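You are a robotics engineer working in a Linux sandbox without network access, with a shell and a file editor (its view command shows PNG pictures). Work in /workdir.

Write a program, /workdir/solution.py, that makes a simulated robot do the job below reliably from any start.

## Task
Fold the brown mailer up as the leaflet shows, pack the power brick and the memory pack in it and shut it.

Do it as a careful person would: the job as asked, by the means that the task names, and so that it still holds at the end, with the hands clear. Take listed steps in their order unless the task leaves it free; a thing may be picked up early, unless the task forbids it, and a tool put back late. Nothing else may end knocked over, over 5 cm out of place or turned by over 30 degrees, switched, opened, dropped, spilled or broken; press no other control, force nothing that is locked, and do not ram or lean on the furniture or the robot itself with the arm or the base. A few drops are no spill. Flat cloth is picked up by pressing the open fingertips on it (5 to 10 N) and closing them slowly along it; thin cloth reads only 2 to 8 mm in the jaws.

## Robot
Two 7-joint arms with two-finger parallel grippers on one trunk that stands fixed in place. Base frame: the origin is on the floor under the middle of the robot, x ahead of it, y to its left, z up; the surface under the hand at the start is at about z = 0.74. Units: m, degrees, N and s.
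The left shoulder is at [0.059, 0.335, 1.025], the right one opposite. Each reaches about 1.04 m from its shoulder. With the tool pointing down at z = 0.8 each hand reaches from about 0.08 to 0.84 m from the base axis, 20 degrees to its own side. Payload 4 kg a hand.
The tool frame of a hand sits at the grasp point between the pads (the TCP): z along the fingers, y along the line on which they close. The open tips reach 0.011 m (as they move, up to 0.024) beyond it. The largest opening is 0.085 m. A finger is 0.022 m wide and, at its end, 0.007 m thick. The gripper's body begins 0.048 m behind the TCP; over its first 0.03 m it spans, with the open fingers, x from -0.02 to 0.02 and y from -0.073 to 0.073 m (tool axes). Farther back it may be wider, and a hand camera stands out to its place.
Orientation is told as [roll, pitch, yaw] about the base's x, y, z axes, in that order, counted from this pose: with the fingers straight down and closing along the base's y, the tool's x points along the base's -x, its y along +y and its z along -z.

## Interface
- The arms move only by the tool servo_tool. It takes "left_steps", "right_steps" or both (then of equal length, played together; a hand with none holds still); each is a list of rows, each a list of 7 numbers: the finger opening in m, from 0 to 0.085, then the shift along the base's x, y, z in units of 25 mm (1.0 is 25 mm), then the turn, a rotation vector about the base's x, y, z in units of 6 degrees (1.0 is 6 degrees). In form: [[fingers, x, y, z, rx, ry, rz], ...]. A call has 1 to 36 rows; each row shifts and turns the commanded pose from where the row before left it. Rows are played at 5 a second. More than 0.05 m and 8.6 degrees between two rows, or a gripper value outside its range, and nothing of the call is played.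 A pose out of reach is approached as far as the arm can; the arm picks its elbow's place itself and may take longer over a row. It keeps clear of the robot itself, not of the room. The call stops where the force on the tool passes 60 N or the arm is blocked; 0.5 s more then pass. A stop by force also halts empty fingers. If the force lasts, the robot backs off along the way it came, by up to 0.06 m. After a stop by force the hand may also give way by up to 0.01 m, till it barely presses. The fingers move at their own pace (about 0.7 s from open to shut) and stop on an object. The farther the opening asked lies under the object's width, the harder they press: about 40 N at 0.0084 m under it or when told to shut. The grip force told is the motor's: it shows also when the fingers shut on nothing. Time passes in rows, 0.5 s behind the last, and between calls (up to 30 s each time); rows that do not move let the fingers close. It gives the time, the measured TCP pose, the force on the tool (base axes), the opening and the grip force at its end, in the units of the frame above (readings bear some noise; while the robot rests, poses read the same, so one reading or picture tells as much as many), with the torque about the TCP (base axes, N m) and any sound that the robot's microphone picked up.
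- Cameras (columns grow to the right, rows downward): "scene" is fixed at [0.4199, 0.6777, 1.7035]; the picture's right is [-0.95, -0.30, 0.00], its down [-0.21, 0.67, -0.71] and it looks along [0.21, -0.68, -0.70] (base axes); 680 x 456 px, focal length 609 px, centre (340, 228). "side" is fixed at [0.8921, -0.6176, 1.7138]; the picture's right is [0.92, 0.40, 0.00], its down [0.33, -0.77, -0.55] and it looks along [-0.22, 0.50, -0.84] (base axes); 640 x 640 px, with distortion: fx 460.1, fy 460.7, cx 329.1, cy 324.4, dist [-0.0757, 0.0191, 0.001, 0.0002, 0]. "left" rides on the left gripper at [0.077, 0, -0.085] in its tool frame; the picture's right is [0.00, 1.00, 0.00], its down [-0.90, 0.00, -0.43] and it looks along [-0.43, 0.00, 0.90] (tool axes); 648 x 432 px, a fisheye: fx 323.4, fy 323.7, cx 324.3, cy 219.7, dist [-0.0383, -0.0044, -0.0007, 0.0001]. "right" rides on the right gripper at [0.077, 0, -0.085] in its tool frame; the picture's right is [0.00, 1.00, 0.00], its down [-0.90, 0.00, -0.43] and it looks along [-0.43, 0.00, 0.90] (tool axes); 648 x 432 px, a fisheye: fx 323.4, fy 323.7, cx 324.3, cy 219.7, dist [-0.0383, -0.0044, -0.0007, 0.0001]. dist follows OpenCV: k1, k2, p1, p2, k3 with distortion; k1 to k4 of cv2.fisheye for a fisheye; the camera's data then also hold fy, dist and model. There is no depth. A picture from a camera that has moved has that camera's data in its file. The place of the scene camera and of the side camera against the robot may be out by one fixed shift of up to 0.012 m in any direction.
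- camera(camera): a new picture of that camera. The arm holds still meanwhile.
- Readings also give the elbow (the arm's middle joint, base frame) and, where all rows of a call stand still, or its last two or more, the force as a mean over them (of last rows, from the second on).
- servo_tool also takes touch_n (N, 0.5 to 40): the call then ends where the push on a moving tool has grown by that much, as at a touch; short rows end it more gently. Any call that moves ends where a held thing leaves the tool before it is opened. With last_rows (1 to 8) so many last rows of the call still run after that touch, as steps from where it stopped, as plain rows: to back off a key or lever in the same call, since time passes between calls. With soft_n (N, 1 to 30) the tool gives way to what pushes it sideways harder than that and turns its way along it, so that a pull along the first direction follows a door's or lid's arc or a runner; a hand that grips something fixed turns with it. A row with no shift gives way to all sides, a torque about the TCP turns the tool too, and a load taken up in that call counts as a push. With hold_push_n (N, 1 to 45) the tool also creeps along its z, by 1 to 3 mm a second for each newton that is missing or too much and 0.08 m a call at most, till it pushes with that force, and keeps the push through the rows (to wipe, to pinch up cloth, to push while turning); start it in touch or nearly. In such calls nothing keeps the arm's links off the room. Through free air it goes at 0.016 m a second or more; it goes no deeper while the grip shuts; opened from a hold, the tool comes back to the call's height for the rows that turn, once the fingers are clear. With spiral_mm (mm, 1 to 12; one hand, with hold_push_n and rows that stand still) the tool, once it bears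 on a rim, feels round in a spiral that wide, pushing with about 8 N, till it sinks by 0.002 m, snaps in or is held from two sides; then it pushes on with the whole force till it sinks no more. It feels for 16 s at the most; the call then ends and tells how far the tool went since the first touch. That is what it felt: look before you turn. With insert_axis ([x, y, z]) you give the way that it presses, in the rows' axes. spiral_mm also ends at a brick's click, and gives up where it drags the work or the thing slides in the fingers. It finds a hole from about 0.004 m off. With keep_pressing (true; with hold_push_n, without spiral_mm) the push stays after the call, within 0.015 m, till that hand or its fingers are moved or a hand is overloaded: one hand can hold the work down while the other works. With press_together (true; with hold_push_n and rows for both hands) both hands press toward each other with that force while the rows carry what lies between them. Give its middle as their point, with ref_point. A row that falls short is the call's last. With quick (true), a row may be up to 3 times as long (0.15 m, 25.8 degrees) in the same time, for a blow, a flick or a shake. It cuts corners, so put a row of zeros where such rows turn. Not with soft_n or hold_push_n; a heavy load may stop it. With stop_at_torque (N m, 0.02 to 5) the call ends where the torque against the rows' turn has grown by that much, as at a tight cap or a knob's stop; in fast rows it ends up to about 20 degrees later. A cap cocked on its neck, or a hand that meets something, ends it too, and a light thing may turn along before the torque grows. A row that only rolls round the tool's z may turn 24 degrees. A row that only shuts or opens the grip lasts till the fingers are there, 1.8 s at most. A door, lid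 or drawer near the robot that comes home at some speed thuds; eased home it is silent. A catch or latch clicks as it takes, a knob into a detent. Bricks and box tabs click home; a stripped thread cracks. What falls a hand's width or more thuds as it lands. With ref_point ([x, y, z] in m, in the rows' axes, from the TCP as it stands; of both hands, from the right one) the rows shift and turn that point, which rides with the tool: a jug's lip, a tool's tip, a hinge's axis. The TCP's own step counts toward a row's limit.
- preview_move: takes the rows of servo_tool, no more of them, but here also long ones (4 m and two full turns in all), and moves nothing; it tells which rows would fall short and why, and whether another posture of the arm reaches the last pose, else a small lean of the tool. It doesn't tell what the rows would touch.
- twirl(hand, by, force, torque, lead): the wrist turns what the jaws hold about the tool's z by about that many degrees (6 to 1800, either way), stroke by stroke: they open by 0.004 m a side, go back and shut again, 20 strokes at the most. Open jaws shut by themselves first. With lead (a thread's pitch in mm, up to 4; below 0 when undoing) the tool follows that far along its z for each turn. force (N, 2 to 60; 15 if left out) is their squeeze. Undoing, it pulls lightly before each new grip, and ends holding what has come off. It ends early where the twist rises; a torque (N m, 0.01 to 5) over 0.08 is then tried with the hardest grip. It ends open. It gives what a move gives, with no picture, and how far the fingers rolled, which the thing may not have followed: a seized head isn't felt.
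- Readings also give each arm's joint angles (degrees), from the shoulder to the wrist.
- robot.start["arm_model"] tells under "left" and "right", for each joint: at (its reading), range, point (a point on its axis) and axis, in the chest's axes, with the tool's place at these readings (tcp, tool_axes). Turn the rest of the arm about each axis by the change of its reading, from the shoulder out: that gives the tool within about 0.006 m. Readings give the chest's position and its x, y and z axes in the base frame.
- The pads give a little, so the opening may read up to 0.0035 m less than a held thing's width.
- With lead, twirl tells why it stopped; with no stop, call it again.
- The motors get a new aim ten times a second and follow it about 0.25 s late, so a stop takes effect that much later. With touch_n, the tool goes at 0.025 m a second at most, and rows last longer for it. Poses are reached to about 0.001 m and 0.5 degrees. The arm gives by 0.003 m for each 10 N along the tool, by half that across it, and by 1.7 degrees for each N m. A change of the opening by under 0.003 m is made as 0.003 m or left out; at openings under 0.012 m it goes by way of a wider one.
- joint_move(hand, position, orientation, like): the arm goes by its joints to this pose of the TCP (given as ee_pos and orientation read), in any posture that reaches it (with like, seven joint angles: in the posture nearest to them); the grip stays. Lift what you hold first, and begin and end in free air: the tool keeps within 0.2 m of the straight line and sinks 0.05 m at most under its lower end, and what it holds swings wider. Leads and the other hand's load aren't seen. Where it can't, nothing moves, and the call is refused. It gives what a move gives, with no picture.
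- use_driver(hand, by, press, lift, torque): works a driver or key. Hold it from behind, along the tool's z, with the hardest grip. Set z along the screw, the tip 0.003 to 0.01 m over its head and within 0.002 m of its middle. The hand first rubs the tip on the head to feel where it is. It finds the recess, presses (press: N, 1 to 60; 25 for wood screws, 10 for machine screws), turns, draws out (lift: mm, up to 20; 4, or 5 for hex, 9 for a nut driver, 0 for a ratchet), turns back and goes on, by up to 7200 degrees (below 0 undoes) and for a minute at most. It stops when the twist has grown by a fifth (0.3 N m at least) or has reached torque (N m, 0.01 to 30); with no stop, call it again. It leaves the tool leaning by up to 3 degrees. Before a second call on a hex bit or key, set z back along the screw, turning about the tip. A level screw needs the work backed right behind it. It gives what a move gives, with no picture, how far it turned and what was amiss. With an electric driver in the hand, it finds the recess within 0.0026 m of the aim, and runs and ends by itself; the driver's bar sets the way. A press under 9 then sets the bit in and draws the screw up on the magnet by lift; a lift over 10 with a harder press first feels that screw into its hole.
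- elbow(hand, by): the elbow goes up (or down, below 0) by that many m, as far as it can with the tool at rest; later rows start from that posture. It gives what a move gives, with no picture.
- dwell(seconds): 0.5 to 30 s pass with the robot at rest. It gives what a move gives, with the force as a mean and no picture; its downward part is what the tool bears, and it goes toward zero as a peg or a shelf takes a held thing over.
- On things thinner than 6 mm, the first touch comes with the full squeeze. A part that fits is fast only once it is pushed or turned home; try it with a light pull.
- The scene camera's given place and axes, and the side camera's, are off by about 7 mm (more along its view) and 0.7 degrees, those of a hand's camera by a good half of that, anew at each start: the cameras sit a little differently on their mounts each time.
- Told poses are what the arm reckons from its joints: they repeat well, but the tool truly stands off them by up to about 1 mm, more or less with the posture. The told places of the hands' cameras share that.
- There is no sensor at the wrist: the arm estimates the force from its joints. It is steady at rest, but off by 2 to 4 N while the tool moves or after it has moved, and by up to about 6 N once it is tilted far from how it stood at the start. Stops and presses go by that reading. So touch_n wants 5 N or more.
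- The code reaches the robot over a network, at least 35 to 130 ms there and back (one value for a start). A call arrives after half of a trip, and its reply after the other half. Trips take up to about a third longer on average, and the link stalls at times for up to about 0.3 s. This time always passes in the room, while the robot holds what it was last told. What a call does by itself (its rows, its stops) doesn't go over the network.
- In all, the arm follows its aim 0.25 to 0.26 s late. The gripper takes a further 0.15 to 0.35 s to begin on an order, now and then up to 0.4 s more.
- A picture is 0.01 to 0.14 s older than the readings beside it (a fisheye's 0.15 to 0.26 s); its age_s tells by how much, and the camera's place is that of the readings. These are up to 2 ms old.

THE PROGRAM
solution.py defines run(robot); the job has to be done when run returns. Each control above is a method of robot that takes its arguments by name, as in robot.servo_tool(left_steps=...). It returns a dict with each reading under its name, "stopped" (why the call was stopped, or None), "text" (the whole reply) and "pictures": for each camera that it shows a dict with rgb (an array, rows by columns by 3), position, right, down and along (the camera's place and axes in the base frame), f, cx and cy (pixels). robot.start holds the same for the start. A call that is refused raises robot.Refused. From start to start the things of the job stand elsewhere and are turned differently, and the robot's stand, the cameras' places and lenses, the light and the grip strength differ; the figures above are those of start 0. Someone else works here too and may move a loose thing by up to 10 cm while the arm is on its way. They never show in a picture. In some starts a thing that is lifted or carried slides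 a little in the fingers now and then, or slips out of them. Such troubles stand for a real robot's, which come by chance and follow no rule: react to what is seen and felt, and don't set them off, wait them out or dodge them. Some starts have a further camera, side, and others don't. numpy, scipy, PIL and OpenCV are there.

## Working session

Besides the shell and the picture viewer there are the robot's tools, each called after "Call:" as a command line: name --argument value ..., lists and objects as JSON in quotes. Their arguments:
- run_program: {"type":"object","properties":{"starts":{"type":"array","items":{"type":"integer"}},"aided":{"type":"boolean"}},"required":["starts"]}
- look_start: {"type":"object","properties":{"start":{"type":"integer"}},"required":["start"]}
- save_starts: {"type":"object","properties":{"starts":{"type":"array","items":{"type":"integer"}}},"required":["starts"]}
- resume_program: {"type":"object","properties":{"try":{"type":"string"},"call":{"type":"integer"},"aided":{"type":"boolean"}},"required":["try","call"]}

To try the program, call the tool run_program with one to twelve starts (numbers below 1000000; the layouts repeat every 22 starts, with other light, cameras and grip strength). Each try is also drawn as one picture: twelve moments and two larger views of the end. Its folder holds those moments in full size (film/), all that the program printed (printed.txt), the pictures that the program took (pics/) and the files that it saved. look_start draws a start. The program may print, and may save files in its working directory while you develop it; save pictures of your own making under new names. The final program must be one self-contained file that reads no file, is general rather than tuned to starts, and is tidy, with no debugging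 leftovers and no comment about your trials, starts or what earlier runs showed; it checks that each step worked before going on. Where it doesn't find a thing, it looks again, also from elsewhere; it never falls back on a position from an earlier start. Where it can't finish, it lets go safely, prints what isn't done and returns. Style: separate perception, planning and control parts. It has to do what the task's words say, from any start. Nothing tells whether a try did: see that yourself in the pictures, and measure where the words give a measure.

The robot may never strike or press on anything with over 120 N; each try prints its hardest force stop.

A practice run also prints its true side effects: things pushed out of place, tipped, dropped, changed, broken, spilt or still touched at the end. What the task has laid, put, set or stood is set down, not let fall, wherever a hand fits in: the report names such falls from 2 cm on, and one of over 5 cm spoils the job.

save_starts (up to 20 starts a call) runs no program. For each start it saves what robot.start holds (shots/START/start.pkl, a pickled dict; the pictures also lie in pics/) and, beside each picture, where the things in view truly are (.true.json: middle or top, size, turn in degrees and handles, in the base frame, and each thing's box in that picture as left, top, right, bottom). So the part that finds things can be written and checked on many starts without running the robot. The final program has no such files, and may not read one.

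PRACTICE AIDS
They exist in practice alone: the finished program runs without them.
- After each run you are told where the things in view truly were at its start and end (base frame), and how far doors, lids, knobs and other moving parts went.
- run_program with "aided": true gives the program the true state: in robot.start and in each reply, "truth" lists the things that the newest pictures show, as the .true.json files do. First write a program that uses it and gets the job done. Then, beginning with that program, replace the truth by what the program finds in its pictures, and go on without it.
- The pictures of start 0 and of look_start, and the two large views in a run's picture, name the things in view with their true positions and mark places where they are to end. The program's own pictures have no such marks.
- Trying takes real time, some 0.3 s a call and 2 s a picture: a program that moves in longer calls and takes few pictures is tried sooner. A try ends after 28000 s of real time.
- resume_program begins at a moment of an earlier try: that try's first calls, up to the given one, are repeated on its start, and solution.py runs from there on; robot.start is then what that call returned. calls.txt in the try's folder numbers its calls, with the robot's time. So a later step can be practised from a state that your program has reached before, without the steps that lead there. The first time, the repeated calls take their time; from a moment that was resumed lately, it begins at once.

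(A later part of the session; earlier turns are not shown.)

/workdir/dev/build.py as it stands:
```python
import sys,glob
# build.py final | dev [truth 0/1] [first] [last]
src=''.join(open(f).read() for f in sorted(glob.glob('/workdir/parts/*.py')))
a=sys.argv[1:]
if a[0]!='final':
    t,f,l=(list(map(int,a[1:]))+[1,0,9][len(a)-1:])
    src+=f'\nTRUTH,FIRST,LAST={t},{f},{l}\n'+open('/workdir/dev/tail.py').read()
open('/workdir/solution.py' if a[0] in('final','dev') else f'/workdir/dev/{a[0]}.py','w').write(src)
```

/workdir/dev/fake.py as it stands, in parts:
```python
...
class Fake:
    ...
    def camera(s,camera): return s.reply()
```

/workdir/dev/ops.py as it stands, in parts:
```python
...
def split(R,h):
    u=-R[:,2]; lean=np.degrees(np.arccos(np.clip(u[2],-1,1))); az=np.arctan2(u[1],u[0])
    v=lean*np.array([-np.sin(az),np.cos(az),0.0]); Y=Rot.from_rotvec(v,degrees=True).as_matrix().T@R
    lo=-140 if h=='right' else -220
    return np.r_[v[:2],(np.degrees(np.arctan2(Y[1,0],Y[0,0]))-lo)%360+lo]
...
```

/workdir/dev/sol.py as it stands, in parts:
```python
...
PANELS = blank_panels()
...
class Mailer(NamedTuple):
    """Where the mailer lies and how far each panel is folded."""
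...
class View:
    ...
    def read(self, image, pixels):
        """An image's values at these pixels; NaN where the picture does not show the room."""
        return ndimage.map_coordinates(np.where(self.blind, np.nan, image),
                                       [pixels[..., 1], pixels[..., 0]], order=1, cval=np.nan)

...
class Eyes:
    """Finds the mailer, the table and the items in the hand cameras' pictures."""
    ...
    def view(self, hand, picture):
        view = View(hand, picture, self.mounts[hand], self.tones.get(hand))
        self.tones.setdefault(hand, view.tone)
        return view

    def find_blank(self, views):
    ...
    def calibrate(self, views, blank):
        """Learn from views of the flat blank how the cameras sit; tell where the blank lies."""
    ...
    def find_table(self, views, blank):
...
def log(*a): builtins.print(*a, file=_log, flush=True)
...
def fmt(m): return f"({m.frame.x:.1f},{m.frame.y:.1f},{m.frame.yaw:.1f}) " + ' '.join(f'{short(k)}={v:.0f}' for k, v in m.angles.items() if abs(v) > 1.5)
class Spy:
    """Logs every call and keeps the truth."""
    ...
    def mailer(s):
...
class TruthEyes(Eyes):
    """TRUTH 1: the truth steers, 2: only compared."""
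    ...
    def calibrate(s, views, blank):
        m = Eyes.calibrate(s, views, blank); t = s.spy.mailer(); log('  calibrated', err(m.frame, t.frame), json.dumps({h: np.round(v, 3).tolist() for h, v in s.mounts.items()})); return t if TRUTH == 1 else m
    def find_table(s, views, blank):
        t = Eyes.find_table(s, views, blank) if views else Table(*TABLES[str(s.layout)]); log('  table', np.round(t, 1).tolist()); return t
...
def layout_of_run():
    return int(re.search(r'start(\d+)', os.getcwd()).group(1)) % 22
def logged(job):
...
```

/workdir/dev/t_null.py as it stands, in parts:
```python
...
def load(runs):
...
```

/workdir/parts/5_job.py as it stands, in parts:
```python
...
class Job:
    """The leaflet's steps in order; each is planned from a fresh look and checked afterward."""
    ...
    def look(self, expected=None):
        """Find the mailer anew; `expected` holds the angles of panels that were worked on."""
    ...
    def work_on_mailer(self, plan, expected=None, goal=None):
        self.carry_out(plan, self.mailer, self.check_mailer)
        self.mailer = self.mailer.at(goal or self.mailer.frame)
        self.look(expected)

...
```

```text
truly, at the start (base frame, m): brown mailer middle [0.581, 0.081, 0.741], turned -106.0 degrees; power brick middle [0.745, 0.293, 0.752], turned -119.0 degrees; brown mailer inside top [0.585, 0.08, 0.743], turned -106.0 degrees; memory pack middle [0.661, -0.227, 0.749], turned -15.0 degrees; brown mailer left front ear middle [0.526, 0.229, 0.741], turned to -0.0 degrees (shut 90.0, open 0.0); brown mailer left inner wall middle [0.64, 0.284, 0.741], turned to 0.0 degrees (shut 90.0, open 0.0); brown mailer left wall top middle [0.629, 0.249, 0.741], turned to 0.0 degrees (shut 90.0, open 0.0); brown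 mailer left outer wall middle [0.619, 0.213, 0.741], turned to 0.0 degrees (shut 90.0, open 0.0); brown mailer right inner wall middle [0.523, -0.123, 0.741], turned to 0.0 degrees (shut 90.0, open 0.0); brown mailer right wall top middle [0.533, -0.087, 0.741], turned to 0.0 degrees (shut 90.0, open 0.0); brown mailer right front ear middle [0.455, -0.016, 0.741], turned to -0.0 degrees (shut 90.0, open 0.0); brown mailer right outer wall middle [0.543, -0.052, 0.741], turned to 0.0 degrees (shut 90.0, open 0.0); brown mailer front wall middle [0.49, 0.107, 0.741], turned to 0.0 degrees (shut 90.0, open 0.0); brown mailer left back ear middle [0.707, 0.177, 0.741], turned to 0.0 degrees (shut 90.0, open 0.0); brown mailer right back ear middle [0.637, -0.068, 0.741], turned to 0.0 degrees (shut 90.0, open 0.0); brown mailer back wall middle [0.673, 0.054, 0.741], turned to -0.0 degrees (shut 90.0, open 0.0)
truly, at the end (base frame, m): brown mailer middle [0.551, 0.056, 0.741], turned -88.0 degrees; power brick middle [0.558, 0.07, 0.755], turned -177.0 degrees; brown mailer inside top [0.555, 0.056, 0.743], turned -88.0 degrees; memory pack middle [0.563, 0.0, 0.752], turned 5.0 degrees; brown mailer left wall top middle [0.548, 0.156, 0.809], turned to 92.8 degrees (shut 90.0, open 0.0); brown mailer right wall top middle [0.555, -0.044, 0.809], turned to 93.0 degrees (shut 90.0, open 0.0); brown mailer right front ear middle [0.52, -0.045, 0.775], turned to 89.5 degrees (shut 90.0, open 0.0); brown mailer left front ear middle [0.514, 0.155, 0.775], turned to 89.5 degrees (shut 90.0, open 0.0); brown mailer left outer wall middle [0.548, 0.159, 0.776], turned to 89.6 degrees (shut 90.0, open 0.0); brown mailer left lid wing middle [0.549, 0.146, 0.782], turned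 to 93.2 degrees (shut 90.0, open 0.0); brown mailer right outer wall middle [0.555, -0.048, 0.776], turned to 89.6 degrees (shut 90.0, open 0.0); brown mailer right lid wing middle [0.555, -0.036, 0.782], turned to 91.4 degrees (shut 90.0, open 0.0); brown mailer left inner wall middle [0.548, 0.152, 0.776], turned to 86.6 degrees (shut 90.0, open 0.0); brown mailer right inner wall middle [0.554, -0.041, 0.776], turned to 86.4 degrees (shut 90.0, open 0.0); brown mailer left back ear middle [0.581, 0.157, 0.774], turned to 89.6 degrees (shut 90.0, open 0.0); brown mailer right back ear middle [0.588, -0.043, 0.774], turned to 89.6 degrees (shut 90.0, open 0.0)
truly, parts that move: brown mailer left front ear turns from 90 (shut) to 0 (open) degrees: -0 at the start, -2.4 to 150.8 on the way, 89.5 at the end; brown mailer left inner wall turns from 90 (shut) to 0 (open) degrees: 0 at the start, 0 to 109.1 on the way, 86.6 at the end; brown mailer left wall top turns from 90 (shut) to 0 (open) degrees: 0 at the start, 0 to 99 on the way, 92.8 at the end; brown mailer left outer wall turns from 90 (shut) to 0 (open) degrees: 0 at the start, -0.1 to 90.4 on the way, 89.6 at the end; brown mailer right inner wall turns from 90 (shut) to 0 (open) degrees: 0 at the start, 0 to 108.8 on the way, 86.4 at the end; brown mailer right wall top turns from 90 (shut) to 0 (open) degrees: 0 at the start, 0 to 98.7 on the way, 93 at the end; brown mailer right front ear turns from 90 (shut) to 0 (open) degrees: -0 at the start, -2.4 to 146.5 on the way, 89.5 at the end; brown mailer right outer wall turns from 90 (shut) to 0 (open) degrees: 0 at the start, 0 to 93.3 on the way, 89.6 at the end
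The mailer is folded, packed and shut.

start 107: the program ran to its end; ended at 1114 s after 446 calls; force stops 0; side effects: none; picture: runs/079_start107/film.png
truly, at the start (base frame, m): brown mailer middle [0.557, 0.024, 0.741], turned -20.0 degrees; power brick middle [0.594, 0.449, 0.752], turned -85.0 degrees; brown mailer inside top [0.559, 0.027, 0.743], turned -20.0 degrees; memory pack middle [0.584, -0.245, 0.749], turned 134.0 degrees; brown mailer left lid wing middle [0.512, 0.242, 0.741], turned to 0.0 degrees (shut 90.0, open 0.0); brown mailer left back ear middle [0.47, 0.156, 0.741], turned to 0.0 degrees (shut 90.0, open 0.0); brown mailer lid middle [0.622, 0.202, 0.741], turned to -0.0 degrees (shut 90.0, open 0.0); brown mailer tuck flap middle [0.653, 0.287, 0.741], turned to -0.0 degrees (shut 90.0, open 0.0); brown mailer back wall middle [0.59, 0.114, 0.741], turned to -0.0 degrees (shut 90.0, open 0.0); brown mailer front wall middle [0.525, -0.066, 0.741], turned to 0.0 degrees (shut 90.0, open 0.0); brown mailer left wall top middle [0.393, 0.083, 0.741], turned to 0.0 degrees (shut 90.0, open 0.0); brown mailer left front ear middle [0.405, -0.021, 0.741], turned to -0.0 degrees (shut 90.0, open 0.0); brown mailer left outer wall middle [0.428, 0.071, 0.741], turned to 0.0 degrees (shut 90.0, open 0.0); brown mailer left inner wall middle [0.358, 0.096, 0.741], turned to 0.0 degrees (shut 90.0, open 0.0); brown mailer right front ear middle [0.645, -0.108, 0.741], turned to -0.0 degrees (shut 90.0, open 0.0); brown mailer right lid wing middle [0.732, 0.162, 0.741], turned to 0.0 degrees (shut 90.0, open 0.0)
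truly, at the end (base frame, m): brown mailer middle [0.549, 0.035, 0.741], turned -90.0 degrees; power brick middle [0.555, 0.051, 0.755], turned 1.0 degrees; brown mailer inside top [0.553, 0.035, 0.743], turned -90.0 degrees; memory pack middle [0.56, -0.021, 0.752], turned -175.0 degrees; brown mailer left wall top middle [0.55, 0.135, 0.809], turned to 92.5 degrees (shut 90.0, open 0.0); brown mailer right wall top middle [0.549, -0.065, 0.809], turned to 92.7 degrees (shut 90.0, open 0.0); brown mailer left front ear middle [0.515, 0.135, 0.775], turned to 89.5 degrees (shut 90.0, open 0.0); brown mailer right front ear middle [0.515, -0.065, 0.775], turned to 89.5 degrees (shut 90.0, open 0.0); brown mailer left outer wall middle [0.55, 0.139, 0.776], turned to 89.6 degrees (shut 90.0, open 0.0); brown mailer left lid wing middle [0.55, 0.126, 0.782], turned to 91.7 degrees (shut 90.0, open 0.0); brown mailer right outer wall middle [0.549, -0.069, 0.776], turned to 89.6 degrees (shut 90.0, open 0.0); brown mailer right lid wing middle [0.55, -0.056, 0.782], turned to 91.8 degrees (shut 90.0, open 0.0); brown mailer left inner wall middle [0.55, 0.131, 0.776], turned to 86.9 degrees (shut 90.0, open 0.0); brown mailer right inner wall middle [0.549, -0.061, 0.776], turned to 86.7 degrees (shut 90.0, open 0.0); brown mailer left back ear middle [0.583, 0.135, 0.774], turned to 89.6 degrees (shut 90.0, open 0.0); brown mailer right back ear middle [0.582, -0.065, 0.774], turned to 89.6 degrees (shut 90.0, open 0.0)
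truly, parts that move: brown mailer left lid wing turns from 90 (shut) to 0 (open) degrees: 0 at the start, -0.9 to 158.1 on the way, 91.7 at the end; brown mailer left back ear turns from 90 (shut) to 0 (open) degrees: 0 at the start, -3.7 to 156.7 on the way, 89.6 at the end; brown mailer lid turns from 90 (shut) to 0 (open) degrees: -0 at the start, -2.7 to 91.1 on the way, 91.1 at the end; brown mailer tuck flap turns from 90 (shut) to 0 (open) degrees: -0 at the start, -0 to 108.4 on the way, 88.5 at the end; brown mailer back wall turns from 90 (shut) to 0 (open) degrees: -0 at the start, -0 to 137 on the way, 91.1 at the end; brown mailer front wall turns from 90 (shut) to 0 (open) degrees: 0 at the start, -0.2 to 135.5 on the way, 89.3 at the end; brown mailer left wall top turns from 90 (shut) to 0 (open) degrees: 0 at the start, 0 to 98.7 on the way, 92.5 at the end; brown mailer left front ear turns from 90 (shut) to 0 (open) degrees: -0 at the start, -2.2 to 150.8 on the way, 89.5 at the end
The mailer is folded, packed and shut.

start 108: the program ran to its end; ended at 1111 s after 434 calls; force stops 0; side effects: none; picture: runs/079_start108/film.png
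truly, at the start (base frame, m): brown mailer middle [0.601, -0.012, 0.741], turned -99.0 degrees; power brick middle [0.654, 0.311, 0.752], turned 150.0 degrees; brown mailer inside top [0.605, -0.012, 0.743], turned -99.0 degrees; memory pack middle [0.761, -0.362, 0.749], turned -40.0 degrees; brown mailer right inner wall middle [0.569, -0.221, 0.741], turned to 0.0 degrees (shut 90.0, open 0.0); brown mailer right wall top middle [0.575, -0.184, 0.741], turned to 0.0 degrees (shut 90.0, open 0.0); brown mailer right front ear middle [0.489, -0.123, 0.741], turned to -0.0 degrees (shut 90.0, open 0.0); brown mailer right outer wall middle [0.58, -0.148, 0.741], turned to 0.0 degrees (shut 90.0, open 0.0); brown mailer right back ear middle [0.675, -0.152, 0.741], turned to 0.0 degrees (shut 90.0, open 0.0); brown mailer front wall middle [0.507, 0.003, 0.741], turned to 0.0 degrees (shut 90.0, open 0.0); brown mailer left front ear middle [0.527, 0.129, 0.741], turned to -0.0 degrees (shut 90.0, open 0.0); brown mailer back wall middle [0.696, -0.026, 0.741], turned to -0.0 degrees (shut 90.0, open 0.0); brown mailer left outer wall middle [0.622, 0.124, 0.741], turned to 0.0 degrees (shut 90.0, open 0.0); brown mailer right lid wing middle [0.771, -0.156, 0.741], turned to 0.0 degrees (shut 90.0, open 0.0); brown mailer left wall top middle [0.628, 0.161, 0.741], turned to 0.0 degrees (shut 90.0, open 0.0); brown mailer left inner wall middle [0.633, 0.198, 0.741], turned to 0.0 degrees (shut 90.0, open 0.0)
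truly, at the end (base frame, m): brown mailer middle [0.556, 0.031, 0.741], turned -89.0 degrees; power brick middle [0.562, 0.047, 0.755], turned 1.0 degrees; brown mailer inside top [0.56, 0.031, 0.743], turned -89.0 degrees; memory pack middle [0.569, -0.021, 0.752], turned 8.0 degrees; brown mailer left wall top middle [0.554, 0.132, 0.809], turned to 92.7 degrees (shut 90.0, open 0.0); brown mailer right wall top middle [0.558, -0.069, 0.809], turned to 92.3 degrees (shut 90.0, open 0.0); brown mailer right front ear middle [0.524, -0.069, 0.775], turned to 89.5 degrees (shut 90.0, open 0.0); brown mailer left front ear middle [0.519, 0.131, 0.775], turned to 89.5 degrees (shut 90.0, open 0.0); brown mailer left outer wall middle [0.554, 0.135, 0.776], turned to 89.6 degrees (shut 90.0, open 0.0); brown mailer left lid wing middle [0.554, 0.123, 0.782], turned to 90.4 degrees (shut 90.0, open 0.0); brown mailer right outer wall middle [0.558, -0.072, 0.776], turned to 89.6 degrees (shut 90.0, open 0.0); brown mailer right lid wing middle [0.558, -0.06, 0.782], turned to 91.6 degrees (shut 90.0, open 0.0); brown mailer left inner wall middle [0.554, 0.128, 0.776], turned to 86.7 degrees (shut 90.0, open 0.0); brown mailer right inner wall middle [0.558, -0.065, 0.776], turned to 87.1 degrees (shut 90.0, open 0.0); brown mailer left back ear middle [0.587, 0.132, 0.774], turned to 89.6 degrees (shut 90.0, open 0.0); brown mailer right back ear middle [0.591, -0.068, 0.774], turned to 89.6 degrees (shut 90.0, open 0.0)
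truly, parts that move: brown mailer right inner wall turns from 90 (shut) to 0 (open) degrees: 0 at the start, -0.1 to 109.8 on the way, 87.1 at the end; brown mailer right wall top turns from 90 (shut) to 0 (open) degrees: 0 at the start, -0.1 to 98.1 on the way, 92.3 at the end; brown mailer right front ear turns from 90 (shut) to 0 (open) degrees: -0 at the start, -1.7 to 148.7 on the way, 89.5 at the end; brown mailer right outer wall turns from 90 (shut) to 0 (open) degrees: 0 at the start, 0 to 93.3 on the way, 89.6 at the end; brown mailer right back ear turns from 90 (shut) to 0 (open) degrees: 0 at the start, -1 to 147 on the way, 89.6 at the end; brown mailer front wall turns from 90 (shut) to 0 (open) degrees: 0 at the start, 0 to 135.2 on the way, 89.2 at the end; brown mailer left front ear turns from 90 (shut) to 0 (open) degrees: -0 at the start, -1.7 to 151.9 on the way, 89.5 at the end; brown mailer back wall turns from 90 (shut) to 0 (open) degrees: -0 at the start, -0 to 137.2 on the way, 91.1 at the end
Trying again: the left hand does not hold what it should
Trying again: the left hand does not hold what it should
The mailer is folded, packed and shut.

start 109: the program ran to its end; ended at 1145 s after 452 calls; force stops 0; side effects: none; picture: runs/079_start109/film.png
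truly, at the start (base frame, m): brown mailer middle [0.496, 0.019, 0.741], turned -93.0 degrees; power brick middle [0.784, 0.239, 0.752], turned 166.0 degrees; brown mailer inside top [0.5, 0.019, 0.743], turned -93.0 degrees; memory pack middle [0.706, -0.375, 0.749], turned 33.0 degrees; brown mailer right inner wall middle [0.485, -0.192, 0.741], turned to 0.0 degrees (shut 90.0, open 0.0); brown mailer right wall top middle [0.487, -0.156, 0.741], turned to 0.0 degrees (shut 90.0, open 0.0); brown mailer right outer wall middle [0.489, -0.118, 0.741], turned to 0.0 degrees (shut 90.0, open 0.0); brown mailer right back ear middle [0.583, -0.113, 0.741], turned to 0.0 degrees (shut 90.0, open 0.0); brown mailer right front ear middle [0.395, -0.104, 0.741], turned to -0.0 degrees (shut 90.0, open 0.0); brown mailer right lid wing middle [0.68, -0.108, 0.741], turned to 0.0 degrees (shut 90.0, open 0.0); brown mailer back wall middle [0.591, 0.014, 0.741], turned to -0.0 degrees (shut 90.0, open 0.0); brown mailer front wall middle [0.401, 0.024, 0.741], turned to 0.0 degrees (shut 90.0, open 0.0); brown mailer lid middle [0.685, 0.01, 0.741], turned to -0.0 degrees (shut 90.0, open 0.0)
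truly, at the end (base frame, m): brown mailer middle [0.556, 0.033, 0.741], turned -89.0 degrees; power brick middle [0.564, 0.049, 0.755], turned -179.0 degrees; memory pack middle [0.568, -0.022, 0.752], turned -174.0 degrees; brown mailer right wall top middle [0.557, -0.067, 0.809], turned to 91.9 degrees (shut 90.0, open 0.0); brown mailer left wall top middle [0.555, 0.133, 0.809], turned to 92.7 degrees (shut 90.0, open 0.0); brown mailer right front ear middle [0.523, -0.068, 0.775], turned to 89.5 degrees (shut 90.0, open 0.0); brown mailer left front ear middle [0.521, 0.133, 0.775], turned to 89.5 degrees (shut 90.0, open 0.0); brown mailer right lid wing middle [0.558, -0.059, 0.782], turned to 89.5 degrees (shut 90.0, open 0.0); brown mailer right outer wall middle [0.557, -0.071, 0.776], turned to 89.6 degrees (shut 90.0, open 0.0); brown mailer left outer wall middle [0.555, 0.136, 0.776], turned to 89.6 degrees (shut 90.0, open 0.0); brown mailer left lid wing middle [0.556, 0.125, 0.782], turned to 90.0 degrees (shut 90.0, open 0.0); brown mailer right inner wall middle [0.557, -0.063, 0.776], turned to 87.5 degrees (shut 90.0, open 0.0); brown mailer left inner wall middle [0.555, 0.129, 0.776], turned to 86.7 degrees (shut 90.0, open 0.0); brown mailer right back ear middle [0.591, -0.067, 0.774], turned to 89.6 degrees (shut 90.0, open 0.0); brown mailer lid middle [0.557, 0.033, 0.807], turned to 91.1 degrees (shut 90.0, open 0.0); brown mailer front wall middle [0.494, 0.032, 0.775], turned to 89.2 degrees (shut 90.0, open 0.0)
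truly, parts that move: brown mailer right inner wall turns from 90 (shut) to 0 (open) degrees: 0 at the start, 0 to 108.7 on the way, 87.5 at the end; brown mailer right wall top turns from 90 (shut) to 0 (open) degrees: 0 at the start, 0 to 97.9 on the way, 91.9 at the end; brown mailer right outer wall turns from 90 (shut) to 0 (open) degrees: 0 at the start, -0.9 to 93.3 on the way, 89.6 at the end; brown mailer right back ear turns from 90 (shut) to 0 (open) degrees: 0 at the start, -1.1 to 145.5 on the way, 89.6 at the end; brown mailer right front ear turns from 90 (shut) to 0 (open) degrees: -0 at the start, -1.3 to 150.3 on the way, 89.5 at the end; brown mailer right lid wing turns from 90 (shut) to 0 (open) degrees: 0 at the start, 0 to 154.3 on the way, 89.5 at the end; brown mailer back wall turns from 90 (shut) to 0 (open) degrees: -0 at the start, -0.4 to 136.9 on the way, 91.1 at the end; brown mailer front wall turns from 90 (shut) to 0 (open) degrees: 0 at the start, 0 to 134.9 on the way, 89.2 at the end
Trying again: the right hand does not hold what it should
The mailer is folded, packed and shut.

start 110: the program ran to its end; ended at 1062 s after 405 calls; force stops 0; side effects: none; picture: runs/079_start110/film.png
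truly, at the start (base frame, m): brown mailer middle [0.594, -0.115, 0.741], turned -87.0 degrees; power brick middle [0.768, 0.203, 0.752], turned 158.0 degrees; brown mailer inside top [0.598, -0.114, 0.743], turned -87.0 degrees; memory pack middle [0.815, -0.488, 0.749], turned 138.0 degrees; brown mailer left front ear middle [0.494, 0.009, 0.741], turned to -0.0 degrees (shut 90.0, open 0.0); brown mailer front wall middle [0.499, -0.119, 0.741], turned to 0.0 degrees (shut 90.0, open 0.0); brown mailer left wall top middle [0.586, 0.06, 0.741], turned to 0.0 degrees (shut 90.0, open 0.0); brown mailer left outer wall middle [0.588, 0.023, 0.741], turned to 0.0 degrees (shut 90.0, open 0.0); brown mailer left inner wall middle [0.585, 0.097, 0.741], turned to 0.0 degrees (shut 90.0, open 0.0); brown mailer left back ear middle [0.683, 0.017, 0.741], turned to 0.0 degrees (shut 90.0, open 0.0); brown mailer right front ear middle [0.506, -0.246, 0.741], turned to -0.0 degrees (shut 90.0, open 0.0)
truly, at the end (base frame, m): brown mailer middle [0.569, 0.032, 0.741], turned -91.0 degrees; power brick middle [0.579, 0.048, 0.755], turned 180.0 degrees; brown mailer inside top [0.573, 0.032, 0.743], turned -91.0 degrees; memory pack middle [0.58, -0.023, 0.752], turned -175.0 degrees; brown mailer right wall top middle [0.568, -0.068, 0.81], turned to 88.5 degrees (shut 90.0, open 0.0); brown mailer left wall top middle [0.57, 0.132, 0.809], turned to 93.1 degrees (shut 90.0, open 0.0); brown mailer left front ear middle [0.535, 0.132, 0.775], turned to 89.5 degrees (shut 90.0, open 0.0); brown mailer right outer wall middle [0.568, -0.072, 0.776], turned to 89.6 degrees (shut 90.0, open 0.0); brown mailer right lid wing middle [0.568, -0.059, 0.782], turned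 to 92.0 degrees (shut 90.0, open 0.0); brown mailer left outer wall middle [0.57, 0.135, 0.776], turned to 89.6 degrees (shut 90.0, open 0.0); brown mailer left lid wing middle [0.57, 0.123, 0.782], turned to 91.6 degrees (shut 90.0, open 0.0); brown mailer right inner wall middle [0.568, -0.065, 0.776], turned to 90.9 degrees (shut 90.0, open 0.0); brown mailer left inner wall middle [0.57, 0.128, 0.776], turned to 86.3 degrees (shut 90.0, open 0.0); brown mailer right back ear middle [0.601, -0.069, 0.774], turned to 89.6 degrees (shut 90.0, open 0.0); brown mailer left back ear middle [0.603, 0.131, 0.774], turned to 89.6 degrees (shut 90.0, open 0.0); brown mailer lid middle [0.569, 0.032, 0.807], turned to 91.1 degrees (shut 90.0, open 0.0)
truly, parts that move: brown mailer left front ear turns from 90 (shut) to 0 (open) degrees: -0 at the start, -1.2 to 150.1 on the way, 89.5 at the end; brown mailer front wall turns from 90 (shut) to 0 (open) degrees: 0 at the start, 0 to 134.8 on the way, 89.3 at the end; brown mailer left wall top turns from 90 (shut) to 0 (open) degrees: 0 at the start, 0 to 99.2 on the way, 93.1 at the end; brown mailer left outer wall turns from 90 (shut) to 0 (open) degrees: 0 at the start, -0.1 to 90.4 on the way, 89.6 at the end; brown mailer left inner wall turns from 90 (shut) to 0 (open) degrees: 0 at the start, 0 to 109.1 on the way, 86.3 at the end; brown mailer left back ear turns from 90 (shut) to 0 (open) degrees: 0 at the start, -3.5 to 152.3 on the way, 89.6 at the end; brown mailer right front ear turns from 90 (shut) to 0 (open) degrees: -0 at the start, -1.2 to 144.8 on the way, 89.5 at the end; brown mailer right outer wall turns from 90 (shut) to 0 (open) degrees: 0 at the start, 0 to 93.4 on the way, 89.6 at the end
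The mailer is folded, packed and shut.

start 111: the program ran to its end; ended at 1125 s after 434 calls; force stops 0; side effects: none; picture: runs/079_start111/film.png
truly, at the start (base frame, m): brown mailer middle [0.55, -0.066, 0.741], turned -75.0 degrees; power brick middle [0.713, 0.189, 0.752], turned -178.0 degrees; brown mailer inside top [0.554, -0.065, 0.743], turned -75.0 degrees; memory pack middle [0.787, -0.255, 0.749], turned 170.0 degrees; brown mailer right front ear middle [0.492, -0.214, 0.741], turned to -0.0 degrees (shut 90.0, open 0.0); brown mailer right inner wall middle [0.605, -0.27, 0.741], turned to 0.0 degrees (shut 90.0, open 0.0); brown mailer right wall top middle [0.596, -0.235, 0.741], turned to 0.0 degrees (shut 90.0, open 0.0); brown mailer right outer wall middle [0.586, -0.199, 0.741], turned to 0.0 degrees (shut 90.0, open 0.0); brown mailer front wall middle [0.458, -0.091, 0.741], turned to 0.0 degrees (shut 90.0, open 0.0); brown mailer right back ear middle [0.674, -0.164, 0.741], turned to 0.0 degrees (shut 90.0, open 0.0)
truly, at the end (base frame, m): brown mailer middle [0.553, 0.035, 0.741], turned -90.0 degrees; power brick middle [0.56, 0.05, 0.755], turned -1.0 degrees; brown mailer inside top [0.557, 0.035, 0.743], turned -90.0 degrees; memory pack middle [0.563, -0.02, 0.752], turned -176.0 degrees; brown mailer right wall top middle [0.552, -0.065, 0.809], turned to 92.4 degrees (shut 90.0, open 0.0); brown mailer left wall top middle [0.554, 0.135, 0.809], turned to 92.6 degrees (shut 90.0, open 0.0); brown mailer right front ear middle [0.518, -0.065, 0.775], turned to 89.5 degrees (shut 90.0, open 0.0); brown mailer left front ear middle [0.519, 0.135, 0.775], turned to 89.5 degrees (shut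 90.0, open 0.0); brown mailer right outer wall middle [0.552, -0.068, 0.776], turned to 89.6 degrees (shut 90.0, open 0.0); brown mailer right lid wing middle [0.553, -0.056, 0.782], turned to 91.1 degrees (shut 90.0, open 0.0); brown mailer left outer wall middle [0.554, 0.139, 0.776], turned to 89.6 degrees (shut 90.0, open 0.0); brown mailer left lid wing middle [0.554, 0.126, 0.782], turned to 93.0 degrees (shut 90.0, open 0.0); brown mailer right inner wall middle [0.552, -0.061, 0.776], turned to 86.9 degrees (shut 90.0, open 0.0); brown mailer left inner wall middle [0.554, 0.131, 0.776], turned to 86.8 degrees (shut 90.0, open 0.0); brown mailer right back ear middle [0.585, -0.065, 0.774], turned to 89.6 degrees (shut 90.0, open 0.0); brown mailer left back ear middle [0.587, 0.135, 0.774], turned to 89.6 degrees (shut 90.0, open 0.0)
truly, parts that move: brown mailer right front ear turns from 90 (shut) to 0 (open) degrees: -0 at the start, -2.9 to 147.6 on the way, 89.5 at the end; brown mailer right inner wall turns from 90 (shut) to 0 (open) degrees: 0 at the start, 0 to 107.3 on the way, 86.9 at the end; brown mailer right wall top turns from 90 (shut) to 0 (open) degrees: 0 at the start, 0 to 98.5 on the way, 92.4 at the end; brown mailer right outer wall turns from 90 (shut) to 0 (open) degrees: 0 at the start, 0 to 93 on the way, 89.6 at the end; brown mailer front wall turns from 90 (shut) to 0 (open) degrees: 0 at the start, 0 to 135.9 on the way, 89.2 at the end; brown mailer right back ear turns from 90 (shut) to 0 (open) degrees: 0 at the start, -1 to 147.9 on the way, 89.6 at the end; brown mailer left inner wall turns from 90 (shut) to 0 (open) degrees: 0 at the start, 0 to 107.6 on the way, 86.8 at the end; brown mailer left wall top turns from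 90 (shut) to 0 (open) degrees: 0 at the start, 0 to 99.4 on the way, 92.6 at the end
The mailer is folded, packed and shut.
```

View /workdir/runs/079_start105/film.png

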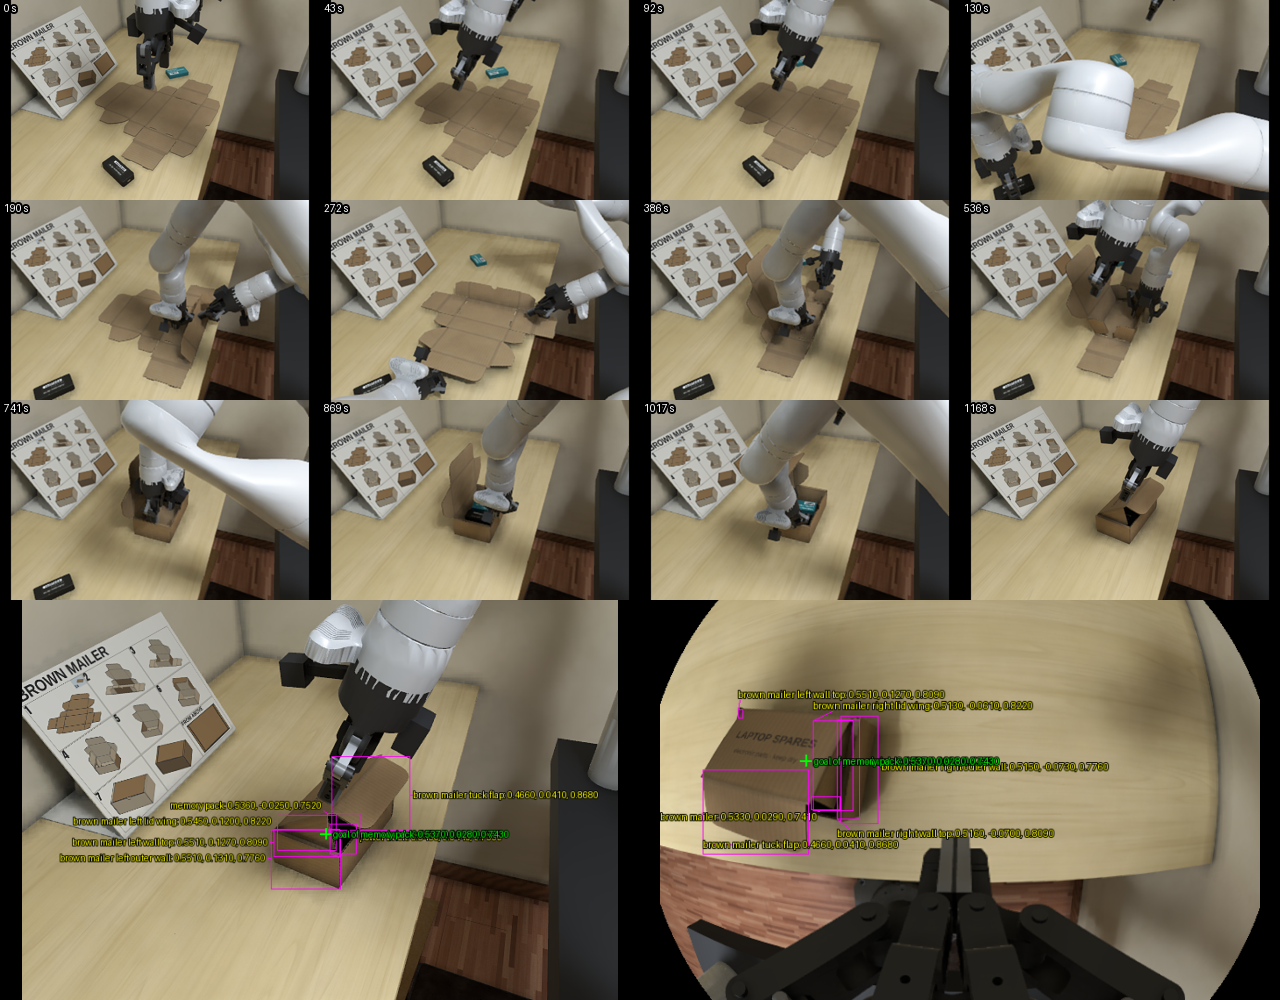

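```bash
cd /workdir/runs/079_start105 && ls && ls pics | tail -30 && tail -110 calls.txt | cut -c1-170
```

```text
calls.txt
film
film.png
pics
printed.txt
solution.py
423_left.json
423_left.png
433_left.json
433_left.png
434_right.json
434_right.png
440_right.json
440_right.png
453_left.json
453_left.png
454_right.json
454_right.png
460_right.json
460_right.png
476_left.json
476_left.png
477_right.json
477_right.png
484_right.json
484_right.png
497_left.json
497_left.png
498_right.json
498_right.png
504_right.json
504_right.png
518_left.json
518_left.png
519_right.json
519_right.png
358 876.9 s servo_tool
359 884.5 s servo_tool
360 889.0 s dwell
361 892.8 s servo_tool
362 894.7 s servo_tool
363 896.1 s servo_tool
364 897.2 s servo_tool
365 902.6 s servo_tool
366 907.3 s servo_tool
367 907.4 s camera
368 907.5 s camera
369 915.1 s servo_tool
370 916.9 s servo_tool
371 918.3 s servo_tool
372 919.7 s servo_tool
373 919.8 s camera
374 923.8 s servo_tool
375 931.4 s servo_tool
376 936.0 s dwell
377 940.5 s servo_tool
378 941.8 s servo_tool
379 943.1 s servo_tool
380 944.3 s servo_tool
381 948.3 s servo_tool
382 953.9 s servo_tool
383 953.9 s camera
384 954.0 s camera
385 961.2 s servo_tool
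386 962.9 s servo_tool
387 964.3 s servo_tool
388 965.5 s servo_tool
389 965.5 s camera
390 973.4 s servo_tool
391 974.6 s servo_tool
392 975.9 s servo_tool
393 983.3 s servo_tool
394 986.9 s dwell
395 989.6 s servo_tool
396 990.4 s servo_tool
397 991.7 s servo_tool
398 992.9 s servo_tool
399 998.0 s servo_tool
400 1005.9 s servo_tool
401 1007.4 s servo_tool
402 1007.5 s camera
403 1007.6 s camera
404 1014.8 s servo_tool
405 1016.6 s servo_tool
406 1018.0 s servo_tool
407 1019.3 s servo_tool
408 1019.4 s camera
409 1024.6 s servo_tool
410 1032.4 s servo_tool
411 1034.1 s servo_tool
412 1035.5 s servo_tool
413 1036.8 s servo_tool
414 1038.0 s servo_tool
415 1040.2 s servo_tool
416 1044.7 s dwell
417 1046.2 s servo_tool
418 1047.3 s servo_tool
419 1048.9 s servo_tool
420 1050.2 s servo_tool
421 1051.4 s servo_tool
422 1056.5 s servo_tool
423 1062.1 s servo_tool
424 1062.2 s camera
425 1062.3 s camera
426 1066.5 s joint_move
427 1071.0 s servo_tool
428 1072.8 s servo_tool
429 1074.4 s servo_tool
430 1075.5 s servo_tool
431 1075.6 s camera
432 1081.0 s servo_tool
433 1086.5 s servo_tool
434 1088.4 s servo_tool
435 1089.5 s servo_tool
436 1091.2 s servo_tool
437 1092.8 s servo_tool
438 1097.3 s dwell
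439 1099.3 s servo_tool
440 1100.6 s servo_tool
441 1101.8 s servo_tool
442 1106.7 s servo_tool
443 1112.5 s servo_tool
444 1112.6 s camera
445 1112.6 s camera
446 1117.0 s joint_move
447 1121.3 s servo_tool
448 1123.1 s servo_tool
449 1124.5 s servo_tool
450 1125.6 s servo_tool
451 1125.7 s camera
452 1131.3 s servo_tool
453 1136.8 s servo_tool
454 1138.6 s servo_tool
455 1139.8 s servo_tool
456 1140.5 s servo_tool
457 1142.1 s servo_tool
458 1146.7 s dwell
459 1148.8 s servo_tool
460 1150.1 s servo_tool
461 1151.3 s servo_tool
462 1156.0 s servo_tool
463 1162.0 s servo_tool
464 1162.1 s camera
465 1162.2 s camera
466 1166.2 s servo_tool
467 1167.6 s servo_tool
```

```bash
cd /workdir && python - <<'E'
from PIL import Image, ImageDraw
d='runs/079_start105/pics/'
names=['433_left','434_right','440_right','453_left','454_right','460_right','476_left','477_right','484_right','497_left','498_right','504_right']
W,H=486,324
im=Image.new('RGB',(W*3,H*4))
for i,n in enumerate(names):
    a=Image.open(d+n+'.png').resize((W,H)); ImageDraw.Draw(a).text((5,5),n,fill='yellow'); im.paste(a,((i%3)*W,(i//3)*H))
im.save('view/a.png')
E
cat dev/exp.sh; cat dev/show.sh
```

```text
#!/bin/bash
# exp.sh : dev build with the run function from stdin
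cd /workdir; python dev/build.py dev ${1:-2} 0 9
cat >> solution.py <<'F'

def setup(robot, run, n):
    """A job in the state of find number n of that run."""
    spy = Spy(robot); job = logged(Job(spy)); job.eyes = TruthEyes(); job.eyes.spy = spy; job.eyes.layout = layout_of_run()
    f = [f for f in map(json.loads, open(f'/workdir/runs/{run}/finds.jsonl')) if f['n'] <= n][-1]
    job.mailer = Mailer(Frame(*f['frame']), f['angles']); job.eyes.mounts = {h: np.array(v) for h, v in f['mounts'].items()}
    import sys; sys.path.insert(0, '/workdir/dev'); import cam, glob
    for h in HANDS: job.eyes.view(h, cam.load([p for p in sorted(glob.glob(f'/workdir/runs/{run}/pics/*_{h}.png')) if '/000_' not in p][0]))
    job.table = job.eyes.find_table(None, None); job.arms.wall = job.table.right
    return spy, job
def snap(spy, *cams):
    for c in cams: spy.camera(camera=c)
    log('   SNAP', fmt(spy.mailer()))
F
cat >> solution.py
#!/bin/bash
# show.sh RUN : compact log; the last four pictures of camera $2 go to view/a.png
cd /workdir; cut -c1-170 runs/$1/log.txt | sed -e 's/ e-\?[0-9]* / /g' -e 's/servo //' -e 's/; the comm.*//' -e 's/ [0-9]*s / /' -e 's/ | $//' -e 's/ *! stopped in row.*left the tool/   STOP/' | grep -v "SNAP\|table"
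```

View /workdir/view/a.png

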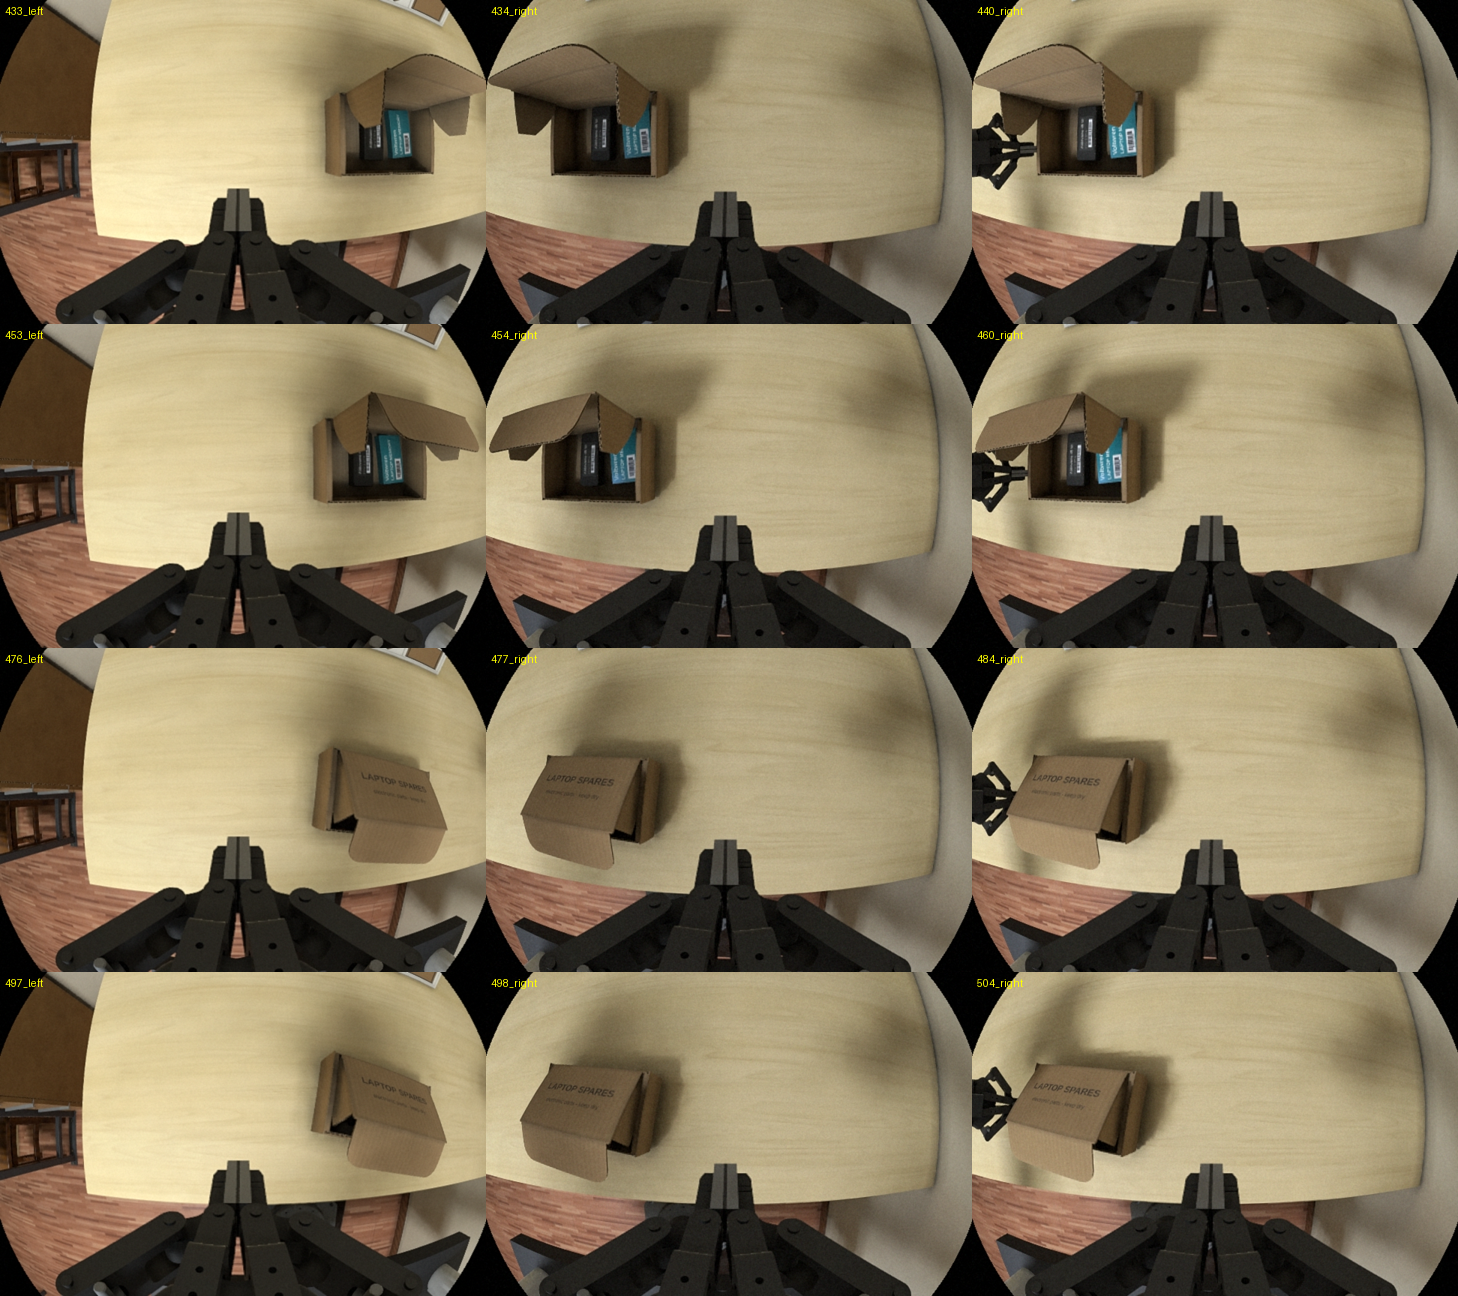

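```bash
cd /workdir && cat dev/cam.py | head -40; cat dev/data.py | head -40; ls runs/079_start105/pics | grep png | head -20; cat runs/079_start105/printed.txt; sed -n 395,425p runs/079_start100/calls.txt; cat runs/079_start105/pics/460_right.json
```

```text
import numpy as np, cv2, json, pickle
from PIL import Image
def load(path):
    d=json.load(open(path.replace('.png','.json')))
    for k in ('position','right','down','along'): d[k]=np.array(d[k],float)
    d['rgb']=np.array(Image.open(path).convert('RGB'))
    return d
def project(c,P):
    P=np.asarray(P,float); sh=P.shape[:-1]; P=P.reshape(-1,3)-c['position']
    x=P@c['right']; y=P@c['down']; z=P@c['along']
    f=c['f']; fy=c.get('fy',f); m=c.get('model')
    if m=='fisheye':
        r=np.hypot(x,y); th=np.arctan2(r,z); k=c['dist']
        td=th*(1+k[0]*th**2+k[1]*th**4+k[2]*th**6+k[3]*th**8)
        s=td/np.maximum(r,1e-9); u=x*s; v=y*s
    else:
        z=np.maximum(z,1e-6); u=x/z; v=y/z
        if m is not None:
            k1,k2,p1,p2,k3=c['dist']; r2=u*u+v*v; g=1+k1*r2+k2*r2**2+k3*r2**3
            u,v=u*g+2*p1*u*v+p2*(r2+2*u*u), v*g+p1*(r2+2*v*v)+2*p2*u*v
    return np.stack([c['cx']+f*u,c['cy']+fy*v],-1).reshape(*sh,2)
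def rectify(c,origin,eu,ev,nu,nv):
    U,V=np.meshgrid(np.arange(nu),np.arange(nv))
    P=np.asarray(origin)+U[...,None]*np.asarray(eu)+V[...,None]*np.asarray(ev)
    uv=project(c,P).astype(np.float32)
    return cv2.remap(c['rgb'],uv[...,0],uv[...,1],cv2.INTER_CUBIC)
"""Loads the pictures of a run with their truth."""
import sys,glob,json,os; sys.path.insert(0,'/workdir/dev')
import numpy as np, cam
if not os.environ.get("NB"): os.system("python /workdir/dev/build.py sol 0")
import sol
from sol import *
class S_: pass
def looks(run):
    d=f'/workdir/runs/{run}'; L=[json.loads(l) for l in open(d+'/looks.jsonl')]
    fs=sorted(glob.glob(d+'/pics/*.png'),key=lambda p:int(p.split('/')[-1].split('_')[0])); fs=[f for f in fs if not f.split('/')[-1].startswith('000')]
    fs=fs[-len(L):] if len(fs)>len(L) else fs
    for l,f in zip(L,fs):
        assert l['camera'] in f.split('/')[-1]
        s=S_(); s.truth=l['truth']; l['mailer']=Spy.mailer(s); l['file']=f
        l['items']={i.name:i.at(Frame(*np.array(l['truth'][i.name]['centre'][:2])*1000,l['truth'][i.name]['yaw'])) for i in ITEMS if i.name in l['truth']}
    return L
def pic(l): return cam.load(l['file'])
000_left.png
000_right.png
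000_scene.png
000_side.png
005_left.png
006_right.png
009_left.png
011_right.png
016_left.png
019_left.png
023_left.png
029_right.png
031_right.png
035_right.png
041_right.png
055_left.png
056_right.png
059_left.png
074_left.png
075_right.png
Stopped: the lid and the flap did not stay folded. Not done: shutting the lid.
395 977.0 s servo_tool
396 977.0 s camera
397 977.1 s camera
398 984.2 s servo_tool
399 986.0 s servo_tool
400 987.3 s servo_tool
401 988.5 s servo_tool
402 988.5 s camera
403 996.6 s servo_tool
404 997.7 s servo_tool
405 999.1 s servo_tool
406 1006.5 s servo_tool
407 1010.0 s dwell
408 1012.8 s servo_tool
409 1013.5 s servo_tool
410 1015.0 s servo_tool
411 1016.4 s servo_tool
412 1021.5 s servo_tool
413 1029.3 s servo_tool
414 1030.9 s servo_tool
415 1030.9 s camera
416 1031.0 s camera
417 1035.1 s joint_move
418 1039.9 s servo_tool
419 1041.6 s servo_tool
420 1043.0 s servo_tool
421 1044.1 s servo_tool
422 1044.2 s camera
423 1050.2 s servo_tool
424 1058.1 s servo_tool
425 1059.3 s servo_tool
{"position": [0.5346, -0.1937, 1.1396], "right": [0.0017, -1.0, 0.0013], "down": [-0.9983, -0.0017, 0.0576], "along": [-0.0576, -0.0014, -0.9983], "f": 323.4, "cx": 324.3, "cy": 219.7, "fy": 323.7, "dist": [-0.0383, -0.0044, -0.0007, 0.0001], "model": "fisheye", "age_s": 0.189}
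```

```bash
cd /workdir && python - <<'E'
s=open('dev/exp.sh').read()
s=s.replace("def snap(spy","""def setup2(robot, run):
    \"\"\"A job that has the survey of an unaided run and starts from the true mailer.\"\"\"
    spy = Spy(robot); job = logged(Job(spy)); job.eyes = TruthEyes(); job.eyes.spy = spy; job.eyes.layout = layout_of_run()
    import sys; sys.path.insert(0, '/workdir/dev'); import cam, glob
    files = [p for p in sorted(glob.glob(f'/workdir/runs/{run}/pics/*.png')) if '/000_' not in p][:10]
    views = [job.eyes.view(p[:-4].split('_')[-1], cam.load(p)) for p in files]
    blank = Eyes.calibrate(job.eyes, views, job.eyes.find_blank(views[:4]))
    job.table = Eyes.find_table(job.eyes, views, blank); job.arms.wall = job.table.right
    return spy, job
def true_mailer(spy):
    for c in ('scene', 'left', 'right'): spy.camera(camera=c)
    return spy.mailer()
def snap(spy""")
open('dev/exp.sh','w').write(s)
E
dev/exp.sh <<'E'
def run(robot):
    spy, job = setup2(robot, '079_start105')
    m = true_mailer(spy); log(fmt(m))
    job.mailer = Mailer(m.frame, {**{k: 90 for k in PANELS if k not in ('bottom', 'lid', 'flap')}, **m.angles})
    job.look()
    try: job.work_on_mailer(plan_lid, {"lid": 90, "flap": 90})
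    except Exception: log(traceback.format_exc())
E
```

```text
(no output)
```

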